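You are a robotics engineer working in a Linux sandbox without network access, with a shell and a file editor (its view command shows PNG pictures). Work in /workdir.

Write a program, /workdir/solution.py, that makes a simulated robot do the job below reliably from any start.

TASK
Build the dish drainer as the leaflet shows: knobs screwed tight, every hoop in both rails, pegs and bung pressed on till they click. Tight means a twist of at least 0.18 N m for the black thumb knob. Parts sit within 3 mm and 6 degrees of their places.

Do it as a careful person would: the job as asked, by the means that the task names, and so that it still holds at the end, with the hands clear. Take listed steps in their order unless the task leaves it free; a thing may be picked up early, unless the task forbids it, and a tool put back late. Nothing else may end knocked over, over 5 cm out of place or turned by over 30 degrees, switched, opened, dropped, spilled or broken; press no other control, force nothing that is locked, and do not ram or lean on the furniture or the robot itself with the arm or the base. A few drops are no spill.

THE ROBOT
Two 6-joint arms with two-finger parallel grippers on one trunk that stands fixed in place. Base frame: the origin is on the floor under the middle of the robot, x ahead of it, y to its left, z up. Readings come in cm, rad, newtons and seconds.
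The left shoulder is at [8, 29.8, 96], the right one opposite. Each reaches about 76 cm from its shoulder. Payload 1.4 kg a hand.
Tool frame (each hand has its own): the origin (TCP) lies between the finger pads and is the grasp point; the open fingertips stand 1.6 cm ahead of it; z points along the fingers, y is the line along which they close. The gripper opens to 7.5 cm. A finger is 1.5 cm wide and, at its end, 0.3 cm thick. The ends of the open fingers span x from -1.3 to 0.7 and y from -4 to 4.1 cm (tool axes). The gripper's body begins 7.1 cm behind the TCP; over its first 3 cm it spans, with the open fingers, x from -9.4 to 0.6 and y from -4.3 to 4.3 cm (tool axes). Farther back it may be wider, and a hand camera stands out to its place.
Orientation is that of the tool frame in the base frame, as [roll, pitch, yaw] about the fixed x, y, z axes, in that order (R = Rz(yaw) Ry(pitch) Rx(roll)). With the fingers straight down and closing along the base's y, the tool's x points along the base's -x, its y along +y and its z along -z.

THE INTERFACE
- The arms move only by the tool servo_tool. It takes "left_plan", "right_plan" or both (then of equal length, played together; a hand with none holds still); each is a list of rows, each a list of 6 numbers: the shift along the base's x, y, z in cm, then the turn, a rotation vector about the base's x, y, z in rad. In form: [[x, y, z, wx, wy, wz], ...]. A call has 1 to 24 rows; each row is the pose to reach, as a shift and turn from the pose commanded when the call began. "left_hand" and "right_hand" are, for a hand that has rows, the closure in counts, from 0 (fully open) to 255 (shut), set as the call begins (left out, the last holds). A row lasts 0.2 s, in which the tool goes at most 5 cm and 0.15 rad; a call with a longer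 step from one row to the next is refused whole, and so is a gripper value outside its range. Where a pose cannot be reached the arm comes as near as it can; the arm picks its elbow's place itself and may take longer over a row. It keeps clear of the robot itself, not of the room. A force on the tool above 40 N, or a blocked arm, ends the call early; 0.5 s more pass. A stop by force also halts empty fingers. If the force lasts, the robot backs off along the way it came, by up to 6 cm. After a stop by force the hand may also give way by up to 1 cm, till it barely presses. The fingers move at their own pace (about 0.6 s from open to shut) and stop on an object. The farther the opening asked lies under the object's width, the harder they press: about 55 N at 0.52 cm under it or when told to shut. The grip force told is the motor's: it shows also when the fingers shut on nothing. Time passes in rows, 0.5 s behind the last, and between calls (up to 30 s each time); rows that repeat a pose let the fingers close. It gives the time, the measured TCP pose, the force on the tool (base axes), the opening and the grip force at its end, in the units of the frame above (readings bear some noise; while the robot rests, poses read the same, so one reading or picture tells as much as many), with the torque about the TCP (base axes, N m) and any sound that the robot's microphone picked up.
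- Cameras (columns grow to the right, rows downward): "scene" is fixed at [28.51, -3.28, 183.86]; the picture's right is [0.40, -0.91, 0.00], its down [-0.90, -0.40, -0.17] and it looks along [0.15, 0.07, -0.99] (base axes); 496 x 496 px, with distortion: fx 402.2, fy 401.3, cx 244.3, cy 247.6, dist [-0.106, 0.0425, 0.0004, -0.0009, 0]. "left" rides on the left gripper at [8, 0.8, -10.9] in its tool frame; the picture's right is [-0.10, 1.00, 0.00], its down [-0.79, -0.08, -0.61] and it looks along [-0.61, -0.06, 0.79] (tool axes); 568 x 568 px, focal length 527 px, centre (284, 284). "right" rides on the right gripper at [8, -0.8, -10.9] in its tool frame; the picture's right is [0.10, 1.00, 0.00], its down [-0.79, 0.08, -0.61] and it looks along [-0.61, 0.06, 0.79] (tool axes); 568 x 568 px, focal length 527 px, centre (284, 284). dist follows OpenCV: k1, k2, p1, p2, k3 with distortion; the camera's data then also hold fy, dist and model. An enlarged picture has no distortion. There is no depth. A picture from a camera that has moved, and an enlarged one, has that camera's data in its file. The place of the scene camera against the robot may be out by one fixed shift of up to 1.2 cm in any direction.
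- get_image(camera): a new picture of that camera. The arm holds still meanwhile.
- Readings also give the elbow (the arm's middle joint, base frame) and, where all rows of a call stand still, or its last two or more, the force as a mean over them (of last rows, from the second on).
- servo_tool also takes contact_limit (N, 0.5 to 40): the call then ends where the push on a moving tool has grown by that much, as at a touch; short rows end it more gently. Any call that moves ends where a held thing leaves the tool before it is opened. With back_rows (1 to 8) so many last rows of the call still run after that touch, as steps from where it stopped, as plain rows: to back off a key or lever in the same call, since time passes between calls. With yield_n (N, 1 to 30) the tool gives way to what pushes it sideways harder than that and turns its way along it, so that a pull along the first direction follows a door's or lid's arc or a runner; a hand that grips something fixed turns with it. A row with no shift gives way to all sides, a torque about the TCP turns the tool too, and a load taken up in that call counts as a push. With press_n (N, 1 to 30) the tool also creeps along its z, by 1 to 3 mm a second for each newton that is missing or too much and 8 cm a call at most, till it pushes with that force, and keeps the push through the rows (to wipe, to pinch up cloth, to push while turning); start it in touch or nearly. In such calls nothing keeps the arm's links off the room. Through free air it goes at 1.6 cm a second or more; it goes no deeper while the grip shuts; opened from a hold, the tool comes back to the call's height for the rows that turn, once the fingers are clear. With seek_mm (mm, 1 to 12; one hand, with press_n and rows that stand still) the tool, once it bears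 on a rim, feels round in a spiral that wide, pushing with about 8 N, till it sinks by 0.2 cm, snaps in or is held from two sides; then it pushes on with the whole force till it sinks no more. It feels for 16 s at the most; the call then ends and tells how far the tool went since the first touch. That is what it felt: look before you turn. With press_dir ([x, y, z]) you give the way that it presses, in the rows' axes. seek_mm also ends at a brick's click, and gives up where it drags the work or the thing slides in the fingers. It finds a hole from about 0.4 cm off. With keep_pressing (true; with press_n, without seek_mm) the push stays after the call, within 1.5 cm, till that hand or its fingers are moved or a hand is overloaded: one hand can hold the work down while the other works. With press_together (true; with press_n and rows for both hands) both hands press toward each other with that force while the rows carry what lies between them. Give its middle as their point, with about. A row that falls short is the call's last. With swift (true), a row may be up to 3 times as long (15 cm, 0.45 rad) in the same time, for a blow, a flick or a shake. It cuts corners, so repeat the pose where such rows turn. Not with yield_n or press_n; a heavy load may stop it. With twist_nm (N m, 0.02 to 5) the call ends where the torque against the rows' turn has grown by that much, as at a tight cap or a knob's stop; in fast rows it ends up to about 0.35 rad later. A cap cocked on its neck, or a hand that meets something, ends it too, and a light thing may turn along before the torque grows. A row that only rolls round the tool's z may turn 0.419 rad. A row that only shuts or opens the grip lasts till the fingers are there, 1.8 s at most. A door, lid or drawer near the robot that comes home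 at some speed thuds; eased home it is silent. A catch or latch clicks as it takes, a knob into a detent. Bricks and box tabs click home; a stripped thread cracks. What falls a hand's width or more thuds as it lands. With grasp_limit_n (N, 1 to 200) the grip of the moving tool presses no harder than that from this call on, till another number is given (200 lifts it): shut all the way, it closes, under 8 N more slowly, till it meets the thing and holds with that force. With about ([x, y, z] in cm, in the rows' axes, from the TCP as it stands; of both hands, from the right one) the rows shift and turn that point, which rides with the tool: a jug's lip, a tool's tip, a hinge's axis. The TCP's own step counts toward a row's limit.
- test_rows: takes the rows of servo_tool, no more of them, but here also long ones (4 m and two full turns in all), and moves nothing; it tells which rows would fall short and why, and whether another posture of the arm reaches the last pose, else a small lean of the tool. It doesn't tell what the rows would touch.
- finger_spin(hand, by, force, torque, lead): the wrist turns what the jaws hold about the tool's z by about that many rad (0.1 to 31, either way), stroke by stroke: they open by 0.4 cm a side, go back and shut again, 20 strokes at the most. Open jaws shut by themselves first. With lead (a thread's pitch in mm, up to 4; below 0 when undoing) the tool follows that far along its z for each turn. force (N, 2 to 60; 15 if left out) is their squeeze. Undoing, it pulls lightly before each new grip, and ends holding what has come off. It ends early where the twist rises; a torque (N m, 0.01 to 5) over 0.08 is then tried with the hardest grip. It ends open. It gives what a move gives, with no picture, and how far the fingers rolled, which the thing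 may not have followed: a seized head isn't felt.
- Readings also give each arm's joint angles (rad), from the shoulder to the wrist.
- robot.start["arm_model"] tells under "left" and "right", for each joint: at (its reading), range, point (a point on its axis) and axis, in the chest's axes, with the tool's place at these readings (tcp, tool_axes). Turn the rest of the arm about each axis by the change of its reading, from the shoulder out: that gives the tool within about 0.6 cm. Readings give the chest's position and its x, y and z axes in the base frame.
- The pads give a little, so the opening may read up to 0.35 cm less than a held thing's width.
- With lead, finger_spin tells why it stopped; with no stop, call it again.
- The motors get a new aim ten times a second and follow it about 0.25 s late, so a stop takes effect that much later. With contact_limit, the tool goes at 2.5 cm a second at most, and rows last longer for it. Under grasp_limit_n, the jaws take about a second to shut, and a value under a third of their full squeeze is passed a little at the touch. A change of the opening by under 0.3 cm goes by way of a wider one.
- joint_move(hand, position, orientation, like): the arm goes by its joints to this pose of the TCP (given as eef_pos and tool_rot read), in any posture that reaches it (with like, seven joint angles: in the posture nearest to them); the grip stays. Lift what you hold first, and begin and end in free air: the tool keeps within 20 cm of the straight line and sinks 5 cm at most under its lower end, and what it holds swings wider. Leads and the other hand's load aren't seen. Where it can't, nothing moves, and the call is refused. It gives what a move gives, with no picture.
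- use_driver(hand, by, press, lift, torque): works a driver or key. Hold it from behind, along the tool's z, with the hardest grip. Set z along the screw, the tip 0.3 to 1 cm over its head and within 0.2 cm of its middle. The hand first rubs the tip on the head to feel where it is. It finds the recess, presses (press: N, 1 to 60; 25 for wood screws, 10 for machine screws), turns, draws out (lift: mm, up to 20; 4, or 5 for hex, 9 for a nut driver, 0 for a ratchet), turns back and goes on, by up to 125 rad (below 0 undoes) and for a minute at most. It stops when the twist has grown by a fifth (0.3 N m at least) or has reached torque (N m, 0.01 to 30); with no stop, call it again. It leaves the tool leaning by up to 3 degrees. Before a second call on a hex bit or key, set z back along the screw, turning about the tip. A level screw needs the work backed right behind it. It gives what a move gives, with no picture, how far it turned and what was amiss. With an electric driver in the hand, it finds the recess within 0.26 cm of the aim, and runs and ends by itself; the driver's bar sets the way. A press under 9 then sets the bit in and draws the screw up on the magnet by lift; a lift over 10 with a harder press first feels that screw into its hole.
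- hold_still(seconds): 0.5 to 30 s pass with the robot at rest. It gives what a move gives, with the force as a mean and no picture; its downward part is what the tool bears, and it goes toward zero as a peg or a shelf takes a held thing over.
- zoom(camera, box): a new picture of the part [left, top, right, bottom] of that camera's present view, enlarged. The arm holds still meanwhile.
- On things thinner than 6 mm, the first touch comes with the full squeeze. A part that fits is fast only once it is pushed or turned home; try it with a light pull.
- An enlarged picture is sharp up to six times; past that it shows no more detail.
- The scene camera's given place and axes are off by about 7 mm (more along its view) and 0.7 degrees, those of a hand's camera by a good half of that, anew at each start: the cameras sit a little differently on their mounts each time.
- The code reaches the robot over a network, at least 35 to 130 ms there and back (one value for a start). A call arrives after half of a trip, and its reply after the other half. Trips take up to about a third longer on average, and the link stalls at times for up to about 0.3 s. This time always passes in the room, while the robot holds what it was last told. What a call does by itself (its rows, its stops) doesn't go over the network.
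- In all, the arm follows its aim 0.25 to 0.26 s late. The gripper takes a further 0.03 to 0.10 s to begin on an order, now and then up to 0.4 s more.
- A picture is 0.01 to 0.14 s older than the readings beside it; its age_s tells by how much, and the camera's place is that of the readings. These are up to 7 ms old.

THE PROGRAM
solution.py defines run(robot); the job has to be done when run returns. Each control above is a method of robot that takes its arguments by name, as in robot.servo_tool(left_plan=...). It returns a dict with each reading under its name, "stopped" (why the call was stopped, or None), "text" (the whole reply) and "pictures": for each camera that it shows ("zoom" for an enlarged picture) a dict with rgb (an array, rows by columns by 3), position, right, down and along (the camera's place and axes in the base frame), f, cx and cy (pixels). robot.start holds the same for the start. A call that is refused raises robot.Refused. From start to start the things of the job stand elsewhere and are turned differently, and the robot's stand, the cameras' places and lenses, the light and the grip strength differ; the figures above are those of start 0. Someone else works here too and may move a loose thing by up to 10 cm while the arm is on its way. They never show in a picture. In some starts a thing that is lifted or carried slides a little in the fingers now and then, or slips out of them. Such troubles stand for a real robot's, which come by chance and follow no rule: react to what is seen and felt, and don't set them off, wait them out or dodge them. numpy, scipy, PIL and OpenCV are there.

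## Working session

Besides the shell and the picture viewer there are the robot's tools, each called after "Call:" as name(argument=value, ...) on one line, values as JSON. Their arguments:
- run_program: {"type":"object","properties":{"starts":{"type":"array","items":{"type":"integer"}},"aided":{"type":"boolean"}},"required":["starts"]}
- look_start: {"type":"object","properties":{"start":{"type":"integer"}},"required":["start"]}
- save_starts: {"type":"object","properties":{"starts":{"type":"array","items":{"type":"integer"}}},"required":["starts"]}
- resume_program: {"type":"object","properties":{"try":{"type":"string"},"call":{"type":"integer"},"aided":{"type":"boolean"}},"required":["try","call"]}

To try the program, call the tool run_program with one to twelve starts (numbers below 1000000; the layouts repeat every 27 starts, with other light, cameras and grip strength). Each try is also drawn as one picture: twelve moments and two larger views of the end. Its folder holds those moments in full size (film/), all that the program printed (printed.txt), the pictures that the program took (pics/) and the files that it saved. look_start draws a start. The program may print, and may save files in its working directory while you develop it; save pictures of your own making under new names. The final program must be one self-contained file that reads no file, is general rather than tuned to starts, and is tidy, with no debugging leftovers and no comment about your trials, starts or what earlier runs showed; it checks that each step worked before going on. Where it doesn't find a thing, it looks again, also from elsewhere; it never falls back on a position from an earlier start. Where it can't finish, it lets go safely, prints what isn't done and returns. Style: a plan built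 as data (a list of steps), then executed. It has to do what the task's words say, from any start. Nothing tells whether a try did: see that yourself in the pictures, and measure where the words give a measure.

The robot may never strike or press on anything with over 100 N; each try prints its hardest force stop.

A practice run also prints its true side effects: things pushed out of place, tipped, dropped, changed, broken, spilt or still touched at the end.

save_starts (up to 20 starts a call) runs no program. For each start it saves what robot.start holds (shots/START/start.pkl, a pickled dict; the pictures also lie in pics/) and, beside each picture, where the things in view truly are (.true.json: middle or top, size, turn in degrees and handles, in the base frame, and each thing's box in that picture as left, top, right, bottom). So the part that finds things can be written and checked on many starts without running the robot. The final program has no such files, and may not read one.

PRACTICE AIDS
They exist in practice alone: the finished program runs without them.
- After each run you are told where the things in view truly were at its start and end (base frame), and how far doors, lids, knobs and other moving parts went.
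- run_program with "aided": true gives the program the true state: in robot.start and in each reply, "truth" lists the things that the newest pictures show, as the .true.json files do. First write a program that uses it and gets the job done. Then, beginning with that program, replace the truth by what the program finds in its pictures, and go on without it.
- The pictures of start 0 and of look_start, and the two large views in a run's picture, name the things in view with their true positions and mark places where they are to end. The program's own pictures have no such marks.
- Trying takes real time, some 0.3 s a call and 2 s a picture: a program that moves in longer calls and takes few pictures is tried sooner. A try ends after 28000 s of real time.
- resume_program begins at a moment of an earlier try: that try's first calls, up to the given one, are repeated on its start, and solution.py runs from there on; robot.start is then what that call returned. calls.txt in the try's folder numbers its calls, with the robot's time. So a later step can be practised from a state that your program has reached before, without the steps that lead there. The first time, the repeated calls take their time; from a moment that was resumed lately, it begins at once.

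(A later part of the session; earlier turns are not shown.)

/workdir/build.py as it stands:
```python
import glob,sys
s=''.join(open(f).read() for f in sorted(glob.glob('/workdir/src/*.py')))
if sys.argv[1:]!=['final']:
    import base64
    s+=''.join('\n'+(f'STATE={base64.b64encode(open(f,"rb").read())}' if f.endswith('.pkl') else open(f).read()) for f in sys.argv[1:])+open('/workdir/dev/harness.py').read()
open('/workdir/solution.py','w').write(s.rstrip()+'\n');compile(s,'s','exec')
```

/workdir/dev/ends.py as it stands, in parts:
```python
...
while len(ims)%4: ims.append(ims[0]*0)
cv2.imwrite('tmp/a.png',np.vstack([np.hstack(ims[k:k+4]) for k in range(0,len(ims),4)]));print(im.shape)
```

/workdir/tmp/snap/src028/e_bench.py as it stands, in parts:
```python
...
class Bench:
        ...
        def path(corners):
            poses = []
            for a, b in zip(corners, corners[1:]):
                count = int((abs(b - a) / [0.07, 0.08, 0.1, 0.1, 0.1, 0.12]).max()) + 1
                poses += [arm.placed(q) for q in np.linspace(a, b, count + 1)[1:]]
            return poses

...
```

```bash
cd /workdir && awk '$2>560 && $2<720' runs/044_start1027/calls.txt | awk '{printf "%s:%s:%s ",$1,$2,substr($4,1,1)}'; cat > dev/pp.py <<'E'
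# pp.py run from to cols size : pictures of a run by call number
import sys,glob,cv2,numpy as np,os
a,b,c,n=map(int,sys.argv[2:6])
fs=sorted((int(os.path.basename(f).split('_')[0]),f) for f in glob.glob(f'runs/{sys.argv[1]}/pics/*.png'))
ims=[]
for k,f in fs:
    if a<=k<=b:
        p=cv2.resize(cv2.imread(f),(n,n),interpolation=cv2.INTER_AREA);cv2.putText(p,os.path.basename(f)[:-4],(5,20),0,.6,(0,0,255),2);ims.append(p)
while len(ims)%c: ims.append(ims[0]*0)
cv2.imwrite('tmp/a.png',np.vstack([np.hstack(ims[k:k+c]) for k in range(0,len(ims),c)]))
E
python dev/pp.py 044_start1027 245 300 5 300
```

```text
240:564.5:s 241:564.6:g 242:568.9:s 243:569.0:g 244:574.5:s 245:578.1:s 246:578.2:g 247:581.6:s 248:581.7:g 249:583.0:s 250:584.2:s 251:586.0:s 252:591.1:s 253:591.2:g 254:593.8:s 255:595.2:s 256:597.8:s 257:602.0:s 258:603.3:s 259:604.1:j 260:609.4:s 261:609.5:g 262:611.5:s 263:613.3:s 264:614.5:s 265:619.9:s 266:622.3:s 267:624.3:s 268:625.7:s 269:627.1:s 270:629.3:s 271:630.5:s 272:631.8:s 273:633.2:s 274:636.5:s 275:636.6:g 276:643.8:s 277:643.9:g 278:647.2:s 279:651.2:s 280:651.3:g 281:654.9:s 282:656.9:s 283:658.3:s 284:659.5:s 285:664.0:s 286:664.1:g 287:669.6:s 288:669.7:g 289:676.0:s 290:676.0:g 291:680.7:s 292:684.1:s 293:684.2:g 294:687.7:s 295:687.8:g 296:689.1:s 297:690.3:s 298:692.1:s 299:697.7:s 300:700.9:s 301:701.0:g 302:703.6:s 303:703.7:g 304:705.5:s 305:707.1:s 306:708.7:s 307:710.1:s 308:712.3:s 309:712.4:g 310:713.8:s 311:716.4:s 312:716.5:g 313:718.6:s 
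```

View /workdir/tmp/a.png

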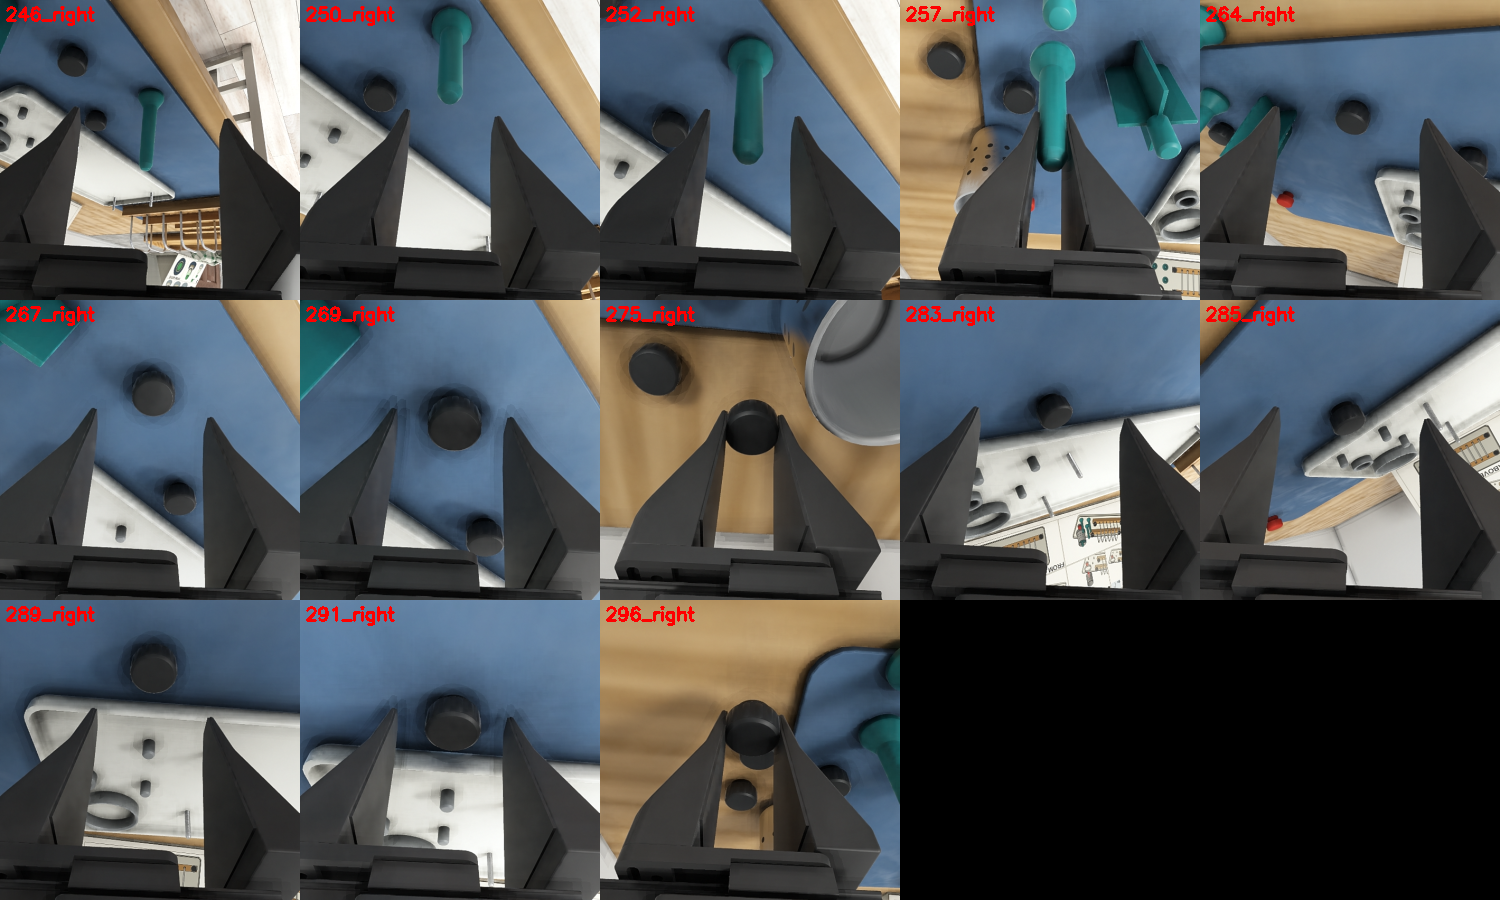

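```bash
cd /workdir && python dev/pp.py 044_start1027 318 348 4 380
```

```text
(no output)
```

View /workdir/tmp/a.png

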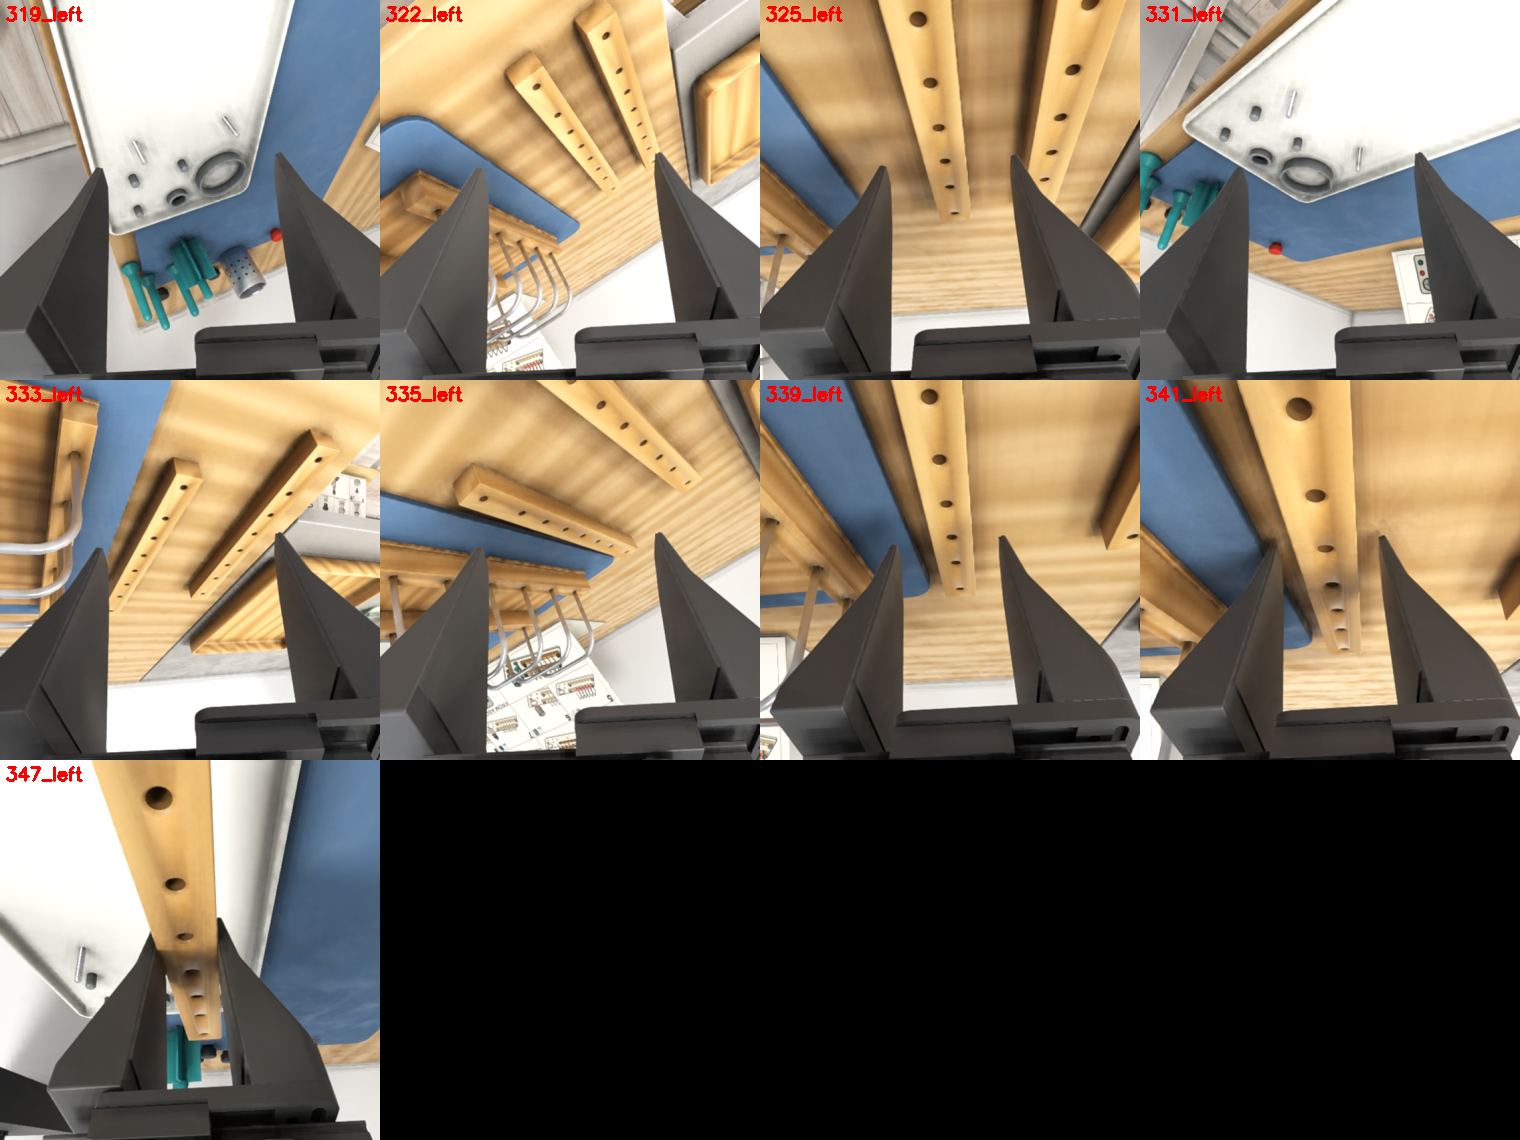

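```bash
cd /workdir && python build.py
```

```text
(no output)
```

Call:
run_program(starts=[413,415,416,418,420,421,422,424,425,427,429,430], aided=true)

```text
start 413: the program ran to its end; ended at 2299 s after 1138 calls; force stops 0; side effects: none; picture: runs/045_start413/film.png
truly, at the start (base frame, cm): drainer base middle [57.1, 3.0, 76.5], turned -89.0 degrees; beech rail middle [36.5, 7.7, 75.7], turned -89.0 degrees; beech rail middle [42.5, 7.8, 75.7], turned -89.0 degrees; wire hoop middle [39.5, 33.8, 80.2], turned -89.0 degrees; wire hoop middle [44.1, 33.8, 80.2], turned -89.0 degrees; wire hoop middle [48.7, 33.9, 80.2], turned -89.0 degrees; wire hoop middle [53.3, 34.0, 80.2], turned -89.0 degrees; wire hoop middle [57.9, 34.0, 80.2], turned -89.0 degrees; wire hoop middle [62.5, 34.1, 80.2], turned -89.0 degrees; cutlery cup middle [37.6, -31.0, 78.7], turned -15.0 degrees; cutlery divider middle [54.8, -22.9, 79.6], turned -73.0 degrees; black thumb knob middle [32.3, -24.2, 75.2], turned 105.0 degrees; black thumb knob middle [43.4, -47.0, 74.9], turned 90.0 degrees; black thumb knob middle [31.3, -9.8, 74.9], turned -12.0 degrees; black thumb knob middle [56.6, -30.5, 75.6], turned 30.0 degrees; glass peg middle [36.0, -14.2, 79.4], turned 13.0 degrees
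truly, at the end (base frame, cm): drainer base middle [41.2, -5.1, 76.5], turned -92.0 degrees; beech rail middle [46.4, 0.3, 76.3], turned -92.0 degrees; beech rail middle [36.4, 0.6, 76.3], turned -92.0 degrees; wire hoop middle [41.1, -7.0, 80.4], turned 179.0 degrees; wire hoop middle [41.2, -4.1, 80.4], turned 178.0 degrees; wire hoop middle [41.4, -0.9, 80.4], turned 178.0 degrees; wire hoop middle [41.4, 1.8, 80.4], turned 178.0 degrees; wire hoop middle [41.6, 5.0, 80.4], turned 179.0 degrees; wire hoop middle [41.6, 8.1, 80.4], turned 178.0 degrees; cutlery cup middle [45.9, -19.9, 79.3], turned -1.0 degrees; cutlery divider middle [45.8, -20.0, 80.6], turned -2.0 degrees; black thumb knob middle [46.8, 11.7, 78.2], turned 160.0 degrees; black thumb knob middle [36.0, -10.9, 78.2], turned -165.0 degrees; black thumb knob middle [46.0, -11.3, 78.2], turned 98.0 degrees; black thumb knob middle [36.8, 12.1, 78.2], turned 110.0 degrees; glass peg middle [35.0, -15.7, 80.0], turned 71.0 degrees
mount knob 2: the knob has moved
The dish drainer is built.
calls 1138 pics 295 sim 2298.8 real 3248 cpu 256

start 415: the program ran to its end; ended at 2437 s after 1217 calls; force stops 0; side effects: none; picture: runs/045_start415/film.png
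truly, at the start (base frame, cm): drainer base middle [52.0, 11.0, 76.5], turned -90.0 degrees; beech rail middle [31.5, 16.0, 75.7], turned -90.0 degrees; beech rail middle [37.5, 16.0, 75.7], turned -90.0 degrees; wire hoop middle [34.8, 42.0, 80.2], turned -90.0 degrees; wire hoop middle [39.4, 42.0, 80.2], turned -90.0 degrees; wire hoop middle [44.0, 42.0, 80.2], turned -90.0 degrees; wire hoop middle [48.6, 42.0, 80.2], turned -90.0 degrees; wire hoop middle [53.2, 42.0, 80.2], turned -90.0 degrees; wire hoop middle [57.8, 42.0, 80.2], turned -90.0 degrees; cutlery cup middle [33.7, -10.3, 78.7], turned -16.0 degrees; cutlery divider middle [48.0, -14.4, 79.6], turned -13.0 degrees; black thumb knob middle [27.0, 24.5, 75.2], turned -157.0 degrees; black thumb knob middle [48.1, -20.4, 75.6], turned -71.0 degrees; black thumb knob middle [26.1, -13.4, 74.9], turned -97.0 degrees; black thumb knob middle [28.9, -17.7, 75.6], turned -177.0 degrees; glass peg middle [41.8, -16.2, 79.4], turned 94.0 degrees
truly, at the end (base frame, cm): drainer base middle [41.0, 12.5, 76.5], turned -91.0 degrees; beech rail middle [36.0, 18.1, 76.3], turned -91.0 degrees; beech rail middle [46.0, 18.0, 76.3], turned -91.0 degrees; wire hoop middle [40.9, 10.7, 80.4], turned 180.0 degrees; wire hoop middle [41.0, 13.6, 80.4], turned 180.0 degrees; wire hoop middle [41.0, 16.6, 80.4], turned 180.0 degrees; wire hoop middle [41.0, 19.7, 80.4], turned 180.0 degrees; wire hoop middle [41.0, 22.8, 80.4], turned 179.0 degrees; wire hoop middle [41.1, 25.3, 80.4], turned 179.0 degrees; cutlery cup middle [46.0, -2.2, 79.3], turned -46.0 degrees; cutlery divider middle [45.9, -2.2, 80.6], turned -1.0 degrees; black thumb knob middle [46.2, 29.4, 78.2], turned -91.0 degrees; black thumb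 knob middle [35.9, 6.5, 78.2], turned 98.0 degrees; black thumb knob middle [36.2, 29.5, 78.2], turned -84.0 degrees; black thumb knob middle [45.9, 6.4, 78.2], turned -167.0 degrees; glass peg middle [40.8, 1.7, 80.0], turned 124.0 degrees
The dish drainer is built.
calls 1217 pics 313 sim 2436.5 real 3521 cpu 310

start 416: the program ran to its end; ended at 2181 s after 1050 calls; force stops 0; side effects: none; picture: runs/045_start416/film.png
truly, at the start (base frame, cm): drainer base middle [52.0, 6.0, 76.5], turned -90.0 degrees; beech rail middle [31.5, 11.0, 75.7], turned -90.0 degrees; beech rail middle [37.5, 11.0, 75.7], turned -90.0 degrees; wire hoop middle [34.8, 37.0, 80.2], turned -90.0 degrees; wire hoop middle [39.4, 37.0, 80.2], turned -90.0 degrees; wire hoop middle [44.0, 37.0, 80.2], turned -90.0 degrees; wire hoop middle [48.6, 37.0, 80.2], turned -90.0 degrees; wire hoop middle [53.2, 37.0, 80.2], turned -90.0 degrees; wire hoop middle [57.8, 37.0, 80.2], turned -90.0 degrees; cutlery cup middle [50.1, -41.8, 78.0], turned 39.0 degrees; cutlery divider middle [48.7, -23.1, 79.6], turned -105.0 degrees; black thumb knob middle [41.4, -28.8, 75.6], turned -76.0 degrees; black thumb knob middle [35.4, -30.2, 75.6], turned 100.0 degrees; black thumb knob middle [36.3, -39.8, 74.9], turned -61.0 degrees; black thumb knob middle [26.9, 1.2, 75.2], turned -83.0 degrees; glass peg middle [32.7, -15.5, 79.4], turned -120.0 degrees
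truly, at the end (base frame, cm): drainer base middle [36.0, 2.2, 76.5], turned -93.0 degrees; beech rail middle [41.2, 7.5, 76.3], turned -93.0 degrees; beech rail middle [31.3, 8.0, 76.3], turned -93.0 degrees; wire hoop middle [35.9, 0.3, 80.4], turned 177.0 degrees; wire hoop middle [36.0, 3.3, 80.4], turned 178.0 degrees; wire hoop middle [36.2, 6.3, 80.4], turned 178.0 degrees; wire hoop middle [36.3, 9.4, 80.4], turned 177.0 degrees; wire hoop middle [36.5, 12.3, 80.4], turned 177.0 degrees; wire hoop middle [36.6, 15.3, 80.4], turned 177.0 degrees; cutlery cup middle [40.4, -12.7, 79.3], turned 82.0 degrees; cutlery divider middle [40.3, -12.8, 80.6], turned -92.0 degrees; black thumb knob middle [30.7, -3.6, 78.2], turned -43.0 degrees; black thumb knob middle [31.9, 19.4, 78.2], turned -174.0 degrees; black thumb knob middle [40.7, -4.1, 78.2], turned 21.0 degrees; black thumb knob middle [41.9, 18.9, 78.2], turned -9.0 degrees; glass peg middle [29.7, -8.3, 80.0], turned -76.0 degrees
The dish drainer is built.
calls 1050 pics 264 sim 2181.3 real 3252 cpu 246

start 418: the program ran to its end; ended at 2208 s after 1105 calls; force stops 0; side effects: none; picture: runs/045_start418/film.png
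truly, at the start (base frame, cm): drainer base middle [56.1, 5.2, 76.5], turned -89.0 degrees; beech rail middle [35.5, 9.9, 75.7], turned -89.0 degrees; beech rail middle [41.5, 10.0, 75.7], turned -89.0 degrees; wire hoop middle [38.5, 35.9, 80.2], turned -89.0 degrees; wire hoop middle [43.1, 36.0, 80.2], turned -89.0 degrees; wire hoop middle [47.7, 36.0, 80.2], turned -89.0 degrees; wire hoop middle [52.3, 36.1, 80.2], turned -89.0 degrees; wire hoop middle [56.9, 36.2, 80.2], turned -89.0 degrees; wire hoop middle [61.5, 36.2, 80.2], turned -89.0 degrees; cutlery cup middle [63.8, -21.6, 78.7], turned -89.0 degrees; cutlery divider middle [54.8, -28.8, 79.6], turned 17.0 degrees; black thumb knob middle [30.7, -16.7, 74.9], turned -120.0 degrees; black thumb knob middle [51.6, -43.5, 74.9], turned -48.0 degrees; black thumb knob middle [30.9, -27.2, 75.3], turned -99.0 degrees; black thumb knob middle [45.6, -25.2, 75.6], turned -42.0 degrees; glass peg middle [65.3, -31.4, 79.4], turned 67.0 degrees
truly, at the end (base frame, cm): drainer base middle [41.3, -2.1, 76.5], turned -92.0 degrees; beech rail middle [36.5, 3.5, 76.3], turned -92.0 degrees; beech rail middle [46.5, 3.3, 76.3], turned -92.0 degrees; wire hoop middle [41.3, -4.0, 80.4], turned 179.0 degrees; wire hoop middle [41.4, -1.0, 80.4], turned 179.0 degrees; wire hoop middle [41.5, 2.0, 80.4], turned 179.0 degrees; wire hoop middle [41.5, 5.1, 80.4], turned 178.0 degrees; wire hoop middle [41.7, 8.0, 80.4], turned 179.0 degrees; wire hoop middle [41.7, 10.9, 80.4], turned 179.0 degrees; cutlery cup middle [46.1, -16.9, 79.3], turned -164.0 degrees; cutlery divider middle [46.0, -16.9, 80.6], turned -2.0 degrees; black thumb knob middle [36.8, 15.0, 78.2], turned -60.0 degrees; black thumb knob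 middle [36.2, -8.0, 78.2], turned 50.0 degrees; black thumb knob middle [46.2, -8.3, 78.2], turned 102.0 degrees; black thumb knob middle [46.8, 14.7, 78.2], turned -57.0 degrees; glass peg middle [35.2, -12.7, 80.0], turned 141.0 degrees
The dish drainer is built.
calls 1105 pics 286 sim 2208.0 real 3128 cpu 241

start 420: the program ran to its end; ended at 2136 s after 1067 calls; force stops 0; side effects: none; picture: runs/045_start420/film.png
truly, at the start (base frame, cm): drainer base middle [52.0, 11.0, 76.5], turned -90.0 degrees; beech rail middle [31.5, 16.0, 75.7], turned -90.0 degrees; beech rail middle [37.7, 7.6, 75.7], turned 93.0 degrees; wire hoop middle [34.8, 42.0, 80.2], turned -90.0 degrees; wire hoop middle [39.4, 42.0, 80.2], turned -90.0 degrees; wire hoop middle [44.0, 42.0, 80.2], turned -90.0 degrees; wire hoop middle [48.6, 42.0, 80.2], turned -90.0 degrees; wire hoop middle [53.2, 42.0, 80.2], turned -90.0 degrees; wire hoop middle [57.8, 42.0, 80.2], turned -90.0 degrees; cutlery cup middle [65.7, -17.5, 78.4], turned 96.0 degrees; cutlery divider middle [52.7, -35.1, 78.9], turned -139.0 degrees; black thumb knob middle [28.4, -25.1, 75.6], turned 161.0 degrees; black thumb knob middle [40.9, -29.8, 75.6], turned -20.0 degrees; glass peg middle [51.2, -20.7, 79.4], turned -98.0 degrees; glass peg middle [46.3, -23.7, 79.4], turned 177.0 degrees; drain bung middle [33.4, -28.7, 75.7], turned -31.0 degrees
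truly, at the end (base frame, cm): drainer base middle [38.3, 10.3, 76.5], turned -92.0 degrees; beech rail middle [33.6, 16.0, 76.3], turned -92.0 degrees; beech rail middle [43.5, 15.7, 76.3], turned 88.0 degrees; wire hoop middle [38.3, 8.4, 80.4], turned 178.0 degrees; wire hoop middle [38.4, 11.5, 80.4], turned 178.0 degrees; wire hoop middle [38.5, 14.5, 80.4], turned 178.0 degrees; wire hoop middle [38.6, 17.5, 80.4], turned 178.0 degrees; wire hoop middle [38.7, 20.5, 80.4], turned 178.0 degrees; wire hoop middle [38.9, 23.5, 80.4], turned 178.0 degrees; cutlery cup middle [43.0, -4.5, 79.3], turned 177.0 degrees; cutlery divider middle [42.9, -4.6, 80.6], turned -92.0 degrees; black thumb knob middle [43.1, 4.1, 78.2], turned 37.0 degrees; black thumb knob middle [34.0, 27.5, 78.2], turned 152.0 degrees; black thumb knob middle [44.0, 27.1, 78.2], turned 13.0 degrees; glass peg middle [31.9, -6.0, 80.0], turned -85.0 degrees; glass peg middle [37.9, -0.5, 80.0], turned -155.0 degrees
The dish drainer is built.
calls 1067 pics 271 sim 2135.8 real 3208 cpu 237

start 421: the program ran to its end; ended at 2493 s after 1179 calls; force stops 0; side effects: none; picture: runs/045_start421/film.png
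truly, at the start (base frame, cm): drainer base middle [52.1, -1.0, 76.5], turned -90.0 degrees; beech rail middle [31.6, 3.9, 75.7], turned -90.0 degrees; beech rail middle [37.6, 3.9, 75.7], turned -90.0 degrees; wire hoop middle [34.9, 29.9, 80.2], turned -90.0 degrees; wire hoop middle [39.5, 29.9, 80.2], turned -90.0 degrees; wire hoop middle [44.1, 30.0, 80.2], turned -90.0 degrees; wire hoop middle [48.7, 30.0, 80.2], turned -90.0 degrees; wire hoop middle [53.3, 30.0, 80.2], turned -90.0 degrees; wire hoop middle [57.9, 30.0, 80.2], turned -90.0 degrees; cutlery cup middle [49.6, -26.4, 78.7], turned -14.0 degrees; cutlery divider middle [43.7, -47.2, 75.9], turned 28.0 degrees; black thumb knob middle [26.5, -1.4, 74.9], turned 144.0 degrees; black thumb knob middle [26.4, -34.9, 75.3], turned 93.0 degrees; black thumb knob middle [29.5, -23.5, 75.6], turned -162.0 degrees; glass peg middle [33.9, -35.5, 79.4], turned -90.0 degrees; glass peg middle [63.3, -26.9, 79.4], turned 2.0 degrees
truly, at the end (base frame, cm): drainer base middle [41.3, -4.7, 76.5], turned -90.0 degrees; beech rail middle [36.3, 0.9, 76.3], turned -90.0 degrees; beech rail middle [46.3, 0.8, 76.3], turned -90.0 degrees; wire hoop middle [41.3, -6.6, 80.4], turned -180.0 degrees; wire hoop middle [41.3, -3.6, 80.4], turned -180.0 degrees; wire hoop middle [41.3, -0.7, 80.4], turned 180.0 degrees; wire hoop middle [41.4, 2.5, 80.4], turned 180.0 degrees; wire hoop middle [41.3, 5.6, 80.4], turned 180.0 degrees; wire hoop middle [41.3, 8.2, 80.4], turned 180.0 degrees; cutlery cup middle [46.4, -19.3, 79.3], turned -12.0 degrees; cutlery divider middle [46.3, -19.4, 80.6], turned 89.0 degrees; black thumb knob middle [46.4, 12.3, 78.2], turned -85.0 degrees; black thumb knob middle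 [36.4, 12.3, 78.2], turned 23.0 degrees; black thumb knob middle [36.3, -10.7, 78.2], turned -64.0 degrees; black thumb knob middle [46.3, -10.7, 78.2], turned 5.0 degrees; glass peg middle [41.2, -15.5, 80.0], turned -29.0 degrees
bring the base within reach: the rail has moved
The dish drainer is built.
calls 1179 pics 306 sim 2493.1 real 3581 cpu 290

start 422: the program ran to its end; ended at 2168 s after 1025 calls; force stops 0; side effects: none; picture: runs/045_start422/film.png
truly, at the start (base frame, cm): drainer base middle [52.3, -4.2, 76.5], turned -90.0 degrees; beech rail middle [31.8, 0.8, 75.7], turned -90.0 degrees; beech rail middle [37.8, 0.8, 75.7], turned -90.0 degrees; wire hoop middle [35.2, 26.8, 80.2], turned -90.0 degrees; wire hoop middle [39.8, 26.8, 80.2], turned -90.0 degrees; wire hoop middle [44.4, 26.8, 80.2], turned -90.0 degrees; wire hoop middle [49.0, 26.8, 80.2], turned -90.0 degrees; wire hoop middle [53.6, 26.8, 80.2], turned -90.0 degrees; wire hoop middle [58.2, 26.7, 80.2], turned -90.0 degrees; cutlery cup middle [56.0, -31.8, 78.7], turned -120.0 degrees; cutlery divider middle [59.0, -42.2, 79.6], turned 50.0 degrees; black thumb knob middle [41.9, -27.1, 75.6], turned 25.0 degrees; black thumb knob middle [28.6, -40.2, 75.6], turned -24.0 degrees; black thumb knob middle [30.1, -27.2, 75.6], turned -68.0 degrees; glass peg middle [36.6, -45.0, 79.4], turned 38.0 degrees; glass peg middle [28.5, -33.2, 79.4], turned -13.0 degrees
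truly, at the end (base frame, cm): drainer base middle [40.2, -8.0, 76.5], turned -92.0 degrees; beech rail middle [45.4, -2.6, 76.3], turned -92.0 degrees; beech rail middle [35.4, -2.3, 76.3], turned -92.0 degrees; wire hoop middle [40.1, -9.8, 80.4], turned 179.0 degrees; wire hoop middle [40.3, -6.8, 80.4], turned 179.0 degrees; wire hoop middle [40.4, -3.8, 80.4], turned 179.0 degrees; wire hoop middle [40.4, -0.8, 80.4], turned 179.0 degrees; wire hoop middle [40.6, 2.2, 80.4], turned 179.0 degrees; wire hoop middle [40.6, 5.2, 80.4], turned 179.0 degrees; cutlery cup middle [45.0, -22.7, 79.3], turned -107.0 degrees; cutlery divider middle [44.9, -22.7, 80.6], turned -1.0 degrees; black thumb knob middle [45.7, 8.9, 78.2], turned 97.0 degrees; black thumb knob middle [45.1, -14.1, 78.2], turned -168.0 degrees; black thumb knob middle [35.7, 9.2, 78.2], turned -100.0 degrees; black thumb knob middle [35.1, -13.8, 78.2], turned -175.0 degrees; glass peg middle [34.1, -18.6, 80.0], turned 141.0 degrees
The dish drainer is built.
calls 1025 pics 255 sim 2167.5 real 3148 cpu 211

start 424: the program ran to its end; ended at 2345 s after 1178 calls; force stops 0; side effects: none; picture: runs/045_start424/film.png
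truly, at the start (base frame, cm): drainer base middle [57.1, 14.0, 76.5], turned -93.0 degrees; beech rail middle [36.3, 17.6, 75.7], turned -90.0 degrees; beech rail middle [42.3, 17.6, 75.7], turned -90.0 degrees; wire hoop middle [39.8, 43.6, 80.2], turned -90.0 degrees; wire hoop middle [44.4, 43.6, 80.2], turned -90.0 degrees; wire hoop middle [49.0, 43.6, 80.2], turned -90.0 degrees; wire hoop middle [53.6, 43.6, 80.2], turned -90.0 degrees; wire hoop middle [58.2, 43.5, 80.2], turned -90.0 degrees; wire hoop middle [62.8, 43.5, 80.2], turned -90.0 degrees; cutlery cup middle [37.6, -0.1, 78.7], turned 78.0 degrees; cutlery divider middle [56.0, -24.2, 79.6], turned -2.0 degrees; black thumb knob middle [31.1, -5.0, 74.9], turned -41.0 degrees; black thumb knob middle [42.4, -20.5, 75.6], turned 174.0 degrees; black thumb knob middle [38.4, -27.8, 75.6], turned -74.0 degrees; black thumb knob middle [30.5, 12.1, 75.3], turned 71.0 degrees; glass peg middle [36.9, -11.2, 79.4], turned 10.0 degrees
truly, at the end (base frame, cm): drainer base middle [41.2, 12.9, 76.5], turned -96.0 degrees; beech rail middle [36.7, 18.9, 76.3], turned -96.0 degrees; beech rail middle [46.7, 17.9, 76.3], turned -96.0 degrees; wire hoop middle [40.9, 11.0, 80.4], turned 174.0 degrees; wire hoop middle [41.2, 14.0, 80.4], turned 175.0 degrees; wire hoop middle [41.5, 17.1, 80.4], turned 174.0 degrees; wire hoop middle [41.8, 19.8, 80.4], turned 174.0 degrees; wire hoop middle [42.1, 23.0, 80.4], turned 174.0 degrees; wire hoop middle [42.4, 25.9, 80.4], turned 175.0 degrees; cutlery cup middle [44.8, -2.2, 79.3], turned 90.0 degrees; cutlery divider middle [44.7, -2.2, 80.6], turned -5.0 degrees; black thumb knob middle [45.5, 6.5, 78.2], turned -178.0 degrees; black thumb knob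 middle [47.8, 29.3, 78.2], turned -136.0 degrees; black thumb knob middle [37.9, 30.3, 78.2], turned -30.0 degrees; black thumb knob middle [35.6, 7.5, 78.2], turned -83.0 degrees; glass peg middle [40.0, 2.2, 80.0], turned 20.0 degrees
The dish drainer is built.
calls 1178 pics 298 sim 2345.2 real 3281 cpu 254

start 425: the program ran to its end; ended at 2193 s after 1048 calls; force stops 0; side effects: none; picture: runs/045_start425/film.png
truly, at the start (base frame, cm): drainer base middle [57.0, -4.0, 76.5], turned -90.0 degrees; beech rail middle [36.5, 1.0, 75.7], turned -90.0 degrees; beech rail middle [42.5, 1.0, 75.7], turned -90.0 degrees; wire hoop middle [39.8, 27.0, 80.2], turned -90.0 degrees; wire hoop middle [44.4, 27.0, 80.2], turned -90.0 degrees; wire hoop middle [49.0, 27.0, 80.2], turned -90.0 degrees; wire hoop middle [53.6, 27.0, 80.2], turned -90.0 degrees; wire hoop middle [58.2, 27.0, 80.2], turned -90.0 degrees; wire hoop middle [62.8, 27.0, 80.2], turned -90.0 degrees; cutlery cup middle [54.1, -44.5, 78.7], turned -141.0 degrees; cutlery divider middle [38.9, -49.8, 75.9], turned -40.0 degrees; black thumb knob middle [42.6, -24.6, 75.6], turned 78.0 degrees; black thumb knob middle [63.3, -31.5, 75.6], turned 116.0 degrees; black thumb knob middle [53.9, -36.0, 75.6], turned -169.0 degrees; black thumb knob middle [33.5, -43.9, 75.6], turned -45.0 degrees; glass peg middle [34.1, -31.3, 79.4], turned 105.0 degrees
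truly, at the end (base frame, cm): drainer base middle [42.0, -7.2, 76.5], turned -90.0 degrees; beech rail middle [47.0, -1.7, 76.3], turned -90.0 degrees; beech rail middle [37.1, -1.7, 76.3], turned -90.0 degrees; wire hoop middle [42.0, -9.1, 80.4], turned -180.0 degrees; wire hoop middle [42.0, -6.1, 80.4], turned -180.0 degrees; wire hoop middle [42.1, -3.2, 80.4], turned -180.0 degrees; wire hoop middle [42.0, -0.1, 80.4], turned 180.0 degrees; wire hoop middle [42.1, 2.9, 80.4], turned -180.0 degrees; wire hoop middle [42.0, 6.0, 80.4], turned 180.0 degrees; cutlery cup middle [47.1, -21.8, 79.3], turned -112.0 degrees; cutlery divider middle [47.0, -21.9, 80.6], turned -180.0 degrees; black thumb knob middle [47.1, 9.8, 78.2], turned -97.0 degrees; black thumb knob middle [37.0, -13.2, 78.2], turned -149.0 degrees; black thumb knob middle [47.0, -13.2, 78.2], turned -109.0 degrees; black thumb knob middle [37.1, 9.8, 78.2], turned 42.0 degrees; glass peg middle [42.0, -18.0, 80.0], turned 164.0 degrees
The dish drainer is built.
calls 1048 pics 255 sim 2192.5 real 3072 cpu 227

start 427: the program ran to its end; ended at 2233 s after 1127 calls; force stops 0; side effects: none; picture: runs/045_start427/film.png
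truly, at the start (base frame, cm): drainer base middle [52.1, 7.5, 76.5], turned -89.0 degrees; beech rail middle [30.1, 17.1, 75.7], turned -73.0 degrees; beech rail middle [37.5, 12.4, 75.7], turned -89.0 degrees; wire hoop middle [34.6, 38.4, 80.2], turned -89.0 degrees; wire hoop middle [39.2, 38.4, 80.2], turned -89.0 degrees; wire hoop middle [43.8, 38.5, 80.2], turned -89.0 degrees; wire hoop middle [48.4, 38.5, 80.2], turned -89.0 degrees; wire hoop middle [53.0, 38.5, 80.2], turned -89.0 degrees; wire hoop middle [57.6, 38.6, 80.2], turned -89.0 degrees; cutlery cup middle [65.7, -21.8, 78.5], turned 175.0 degrees; cutlery divider middle [31.8, -7.5, 79.6], turned 97.0 degrees; black thumb knob middle [29.8, -21.9, 75.6], turned 177.0 degrees; black thumb knob middle [42.6, -29.7, 75.6], turned 1.0 degrees; black thumb knob middle [28.7, -26.4, 75.6], turned -77.0 degrees; black thumb knob middle [53.2, -21.2, 75.6], turned -74.0 degrees; glass peg middle [40.7, -36.7, 78.7], turned -108.0 degrees
truly, at the end (base frame, cm): drainer base middle [36.7, 7.0, 76.5], turned -92.0 degrees; beech rail middle [41.8, 12.4, 76.3], turned -92.0 degrees; beech rail middle [31.9, 12.7, 76.3], turned -92.0 degrees; wire hoop middle [36.6, 5.1, 80.4], turned 179.0 degrees; wire hoop middle [36.8, 8.1, 80.4], turned 179.0 degrees; wire hoop middle [36.8, 11.1, 80.4], turned 179.0 degrees; wire hoop middle [36.9, 14.2, 80.4], turned 178.0 degrees; wire hoop middle [37.0, 17.2, 80.4], turned 178.0 degrees; wire hoop middle [37.1, 20.2, 80.4], turned 178.0 degrees; cutlery cup middle [41.4, -7.8, 79.3], turned 130.0 degrees; cutlery divider middle [41.3, -7.9, 80.6], turned 88.0 degrees; black thumb knob middle [42.2, 23.9, 78.2], turned 154.0 degrees; black thumb knob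 middle [31.5, 1.2, 78.2], turned -20.0 degrees; black thumb knob middle [32.2, 24.2, 78.2], turned -130.0 degrees; black thumb knob middle [41.5, 0.9, 78.2], turned 2.0 degrees; glass peg middle [30.6, -3.6, 80.0], turned -21.0 degrees
The dish drainer is built.
calls 1127 pics 290 sim 2233.4 real 3180 cpu 238

start 429: the program ran to its end; ended at 2366 s after 1174 calls; force stops 0; side effects: none; picture: runs/045_start429/film.png
truly, at the start (base frame, cm): drainer base middle [57.0, 11.0, 76.5], turned -90.0 degrees; beech rail middle [36.5, 16.0, 75.7], turned -90.0 degrees; beech rail middle [43.3, 15.2, 75.7], turned 84.0 degrees; wire hoop middle [39.8, 42.0, 80.2], turned -90.0 degrees; wire hoop middle [44.4, 42.0, 80.2], turned -90.0 degrees; wire hoop middle [49.0, 42.0, 80.2], turned -90.0 degrees; wire hoop middle [53.6, 42.0, 80.2], turned -90.0 degrees; wire hoop middle [58.2, 42.0, 80.2], turned -90.0 degrees; wire hoop middle [62.8, 42.0, 80.2], turned -90.0 degrees; cutlery cup middle [54.5, -16.8, 78.7], turned -140.0 degrees; cutlery divider middle [55.1, -35.2, 75.9], turned 14.0 degrees; black thumb knob middle [43.2, -27.2, 75.6], turned -75.0 degrees; black thumb knob middle [39.8, -2.2, 75.6], turned 124.0 degrees; black thumb knob middle [31.2, -6.9, 74.9], turned 174.0 degrees; black thumb knob middle [33.2, -30.7, 75.0], turned -139.0 degrees; glass peg middle [44.9, -19.0, 79.4], turned -120.0 degrees
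truly, at the end (base frame, cm): drainer base middle [38.9, 11.2, 76.5], turned -93.0 degrees; beech rail middle [44.2, 16.5, 76.3], turned -93.0 degrees; beech rail middle [34.2, 17.0, 76.3], turned 87.0 degrees; wire hoop middle [38.8, 9.4, 80.4], turned 178.0 degrees; wire hoop middle [39.0, 12.3, 80.4], turned 178.0 degrees; wire hoop middle [39.1, 15.4, 80.4], turned 178.0 degrees; wire hoop middle [39.2, 18.4, 80.4], turned 178.0 degrees; wire hoop middle [39.4, 21.4, 80.4], turned 177.0 degrees; wire hoop middle [39.6, 24.5, 80.4], turned 178.0 degrees; cutlery cup middle [43.4, -3.6, 79.3], turned -128.0 degrees; cutlery divider middle [43.4, -3.7, 80.6], turned 87.0 degrees; black thumb knob middle [43.7, 5.0, 78.2], turned 157.0 degrees; black thumb knob middle [33.7, 5.5, 78.2], turned 168.0 degrees; black thumb knob middle [44.7, 28.0, 78.2], turned -23.0 degrees; black thumb knob middle [34.7, 28.4, 78.2], turned 144.0 degrees; glass peg middle [38.4, 0.5, 80.0], turned -92.0 degrees
The dish drainer is built.
calls 1174 pics 288 sim 2365.9 real 3344 cpu 256

start 430: the program ran to its end; ended at 1979 s after 1009 calls; force stops 0; side effects: none; picture: runs/045_start430/film.png
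truly, at the start (base frame, cm): drainer base middle [46.5, -7.9, 76.5], turned -89.0 degrees; beech rail middle [22.3, -21.5, 75.6], turned 84.0 degrees; beech rail middle [31.9, -3.1, 75.7], turned -89.0 degrees; wire hoop middle [28.9, 22.9, 80.2], turned -89.0 degrees; wire hoop middle [33.5, 22.9, 80.2], turned -89.0 degrees; wire hoop middle [38.1, 23.0, 80.2], turned -89.0 degrees; wire hoop middle [42.7, 23.1, 80.2], turned -89.0 degrees; wire hoop middle [47.3, 23.1, 80.2], turned -89.0 degrees; wire hoop middle [51.9, 23.2, 80.2], turned -89.0 degrees; cutlery cup middle [49.7, -33.1, 78.7], turned 179.0 degrees; cutlery divider middle [57.2, -43.3, 79.6], turned 111.0 degrees; black thumb knob middle [48.9, -45.5, 75.6], turned 24.0 degrees; black thumb knob middle [25.9, -48.2, 75.6], turned 13.0 degrees; black thumb knob middle [36.2, -34.1, 75.6], turned -26.0 degrees; black thumb knob middle [43.7, -58.6, 74.9], turned 69.0 degrees; glass peg middle [64.2, -36.9, 78.7], turned 157.0 degrees
truly, at the end (base frame, cm): drainer base middle [40.8, -7.8, 76.5], turned -86.0 degrees; beech rail middle [45.4, -1.9, 76.3], turned 94.0 degrees; beech rail middle [35.4, -2.7, 76.3], turned -86.0 degrees; wire hoop middle [41.0, -9.9, 80.4], turned 5.0 degrees; wire hoop middle [40.8, -6.9, 80.4], turned -176.0 degrees; wire hoop middle [40.5, -3.6, 80.4], turned -176.0 degrees; wire hoop middle [40.3, -0.7, 80.4], turned -175.0 degrees; wire hoop middle [40.0, 2.3, 80.4], turned -176.0 degrees; wire hoop middle [39.8, 5.2, 80.4], turned -175.0 degrees; cutlery cup middle [47.0, -22.0, 79.3], turned -161.0 degrees; cutlery divider middle [47.0, -21.9, 80.6], turned 95.0 degrees; black thumb knob middle [46.2, -13.4, 78.2], turned -121.0 degrees; black thumb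 knob middle [34.6, 8.8, 78.2], turned 95.0 degrees; black thumb knob middle [44.5, 9.6, 78.2], turned -28.0 degrees; black thumb knob middle [36.3, -14.1, 78.2], turned 173.0 degrees; glass peg middle [36.2, -24.6, 80.0], turned 176.0 degrees
The dish drainer is built.
calls 1009 pics 251 sim 1978.9 real 2920 cpu 214
```

```bash
cd /workdir && python build.py final && cmp solution.py tmp/snap/final044.py && echo SAME && wc solution.py && head -60 solution.py
```

```text
SAME
  2426  14341 120619 solution.py
"""Builds the dish drainer of the leaflet with two arms and their hand cameras.

Lengths are in cm and poses are 4 x 4 matrices. The arms first calibrate
themselves on the drainer's base; from then on every part is measured by fitting
its outline to a picture, before it is gripped, in the hand and in its place.
"""
import contextlib
import copy
import itertools
import math
from collections import namedtuple
from functools import cached_property, lru_cache

import cv2
import numpy as np
from scipy.ndimage import maximum_filter1d
from scipy.optimize import least_squares
from scipy.spatial import ConvexHull
from scipy.spatial.transform import Rotation

# ---------------------------------------------------------------- geometry

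X, Y, Z = np.eye(3)
DEG = np.pi / 180
norm, inv = np.linalg.norm, np.linalg.inv


def rot(vector):
    return cv2.Rodrigues(np.asarray(vector, float))[0]


def rotvec(matrix):
    return cv2.Rodrigues(np.ascontiguousarray(matrix[:3, :3]))[0].ravel()


def pose(position=(0, 0, 0), rotation=np.eye(3)):
    result = np.eye(4)
    result[:3, :3], result[:3, 3] = rotation, position
    return result


def turn(vector, about=(0, 0, 0)):
    """The motion that turns by a rotation vector about a point."""
    rotation = rot(vector)
    return pose(about - rotation @ about, rotation)


def raised(T, height):
    return pose(Z * height) @ T


def backed(tool, distance):
    """The tool moved as straight up as it can go without moving along the closing line."""
    return pose(distance * unit(Z - tool[2, 1] * tool[:3, 1])) @ tool


def apply(T, points):
    return np.asarray(points, float) @ T[:3, :3].T + T[:3, 3]
```

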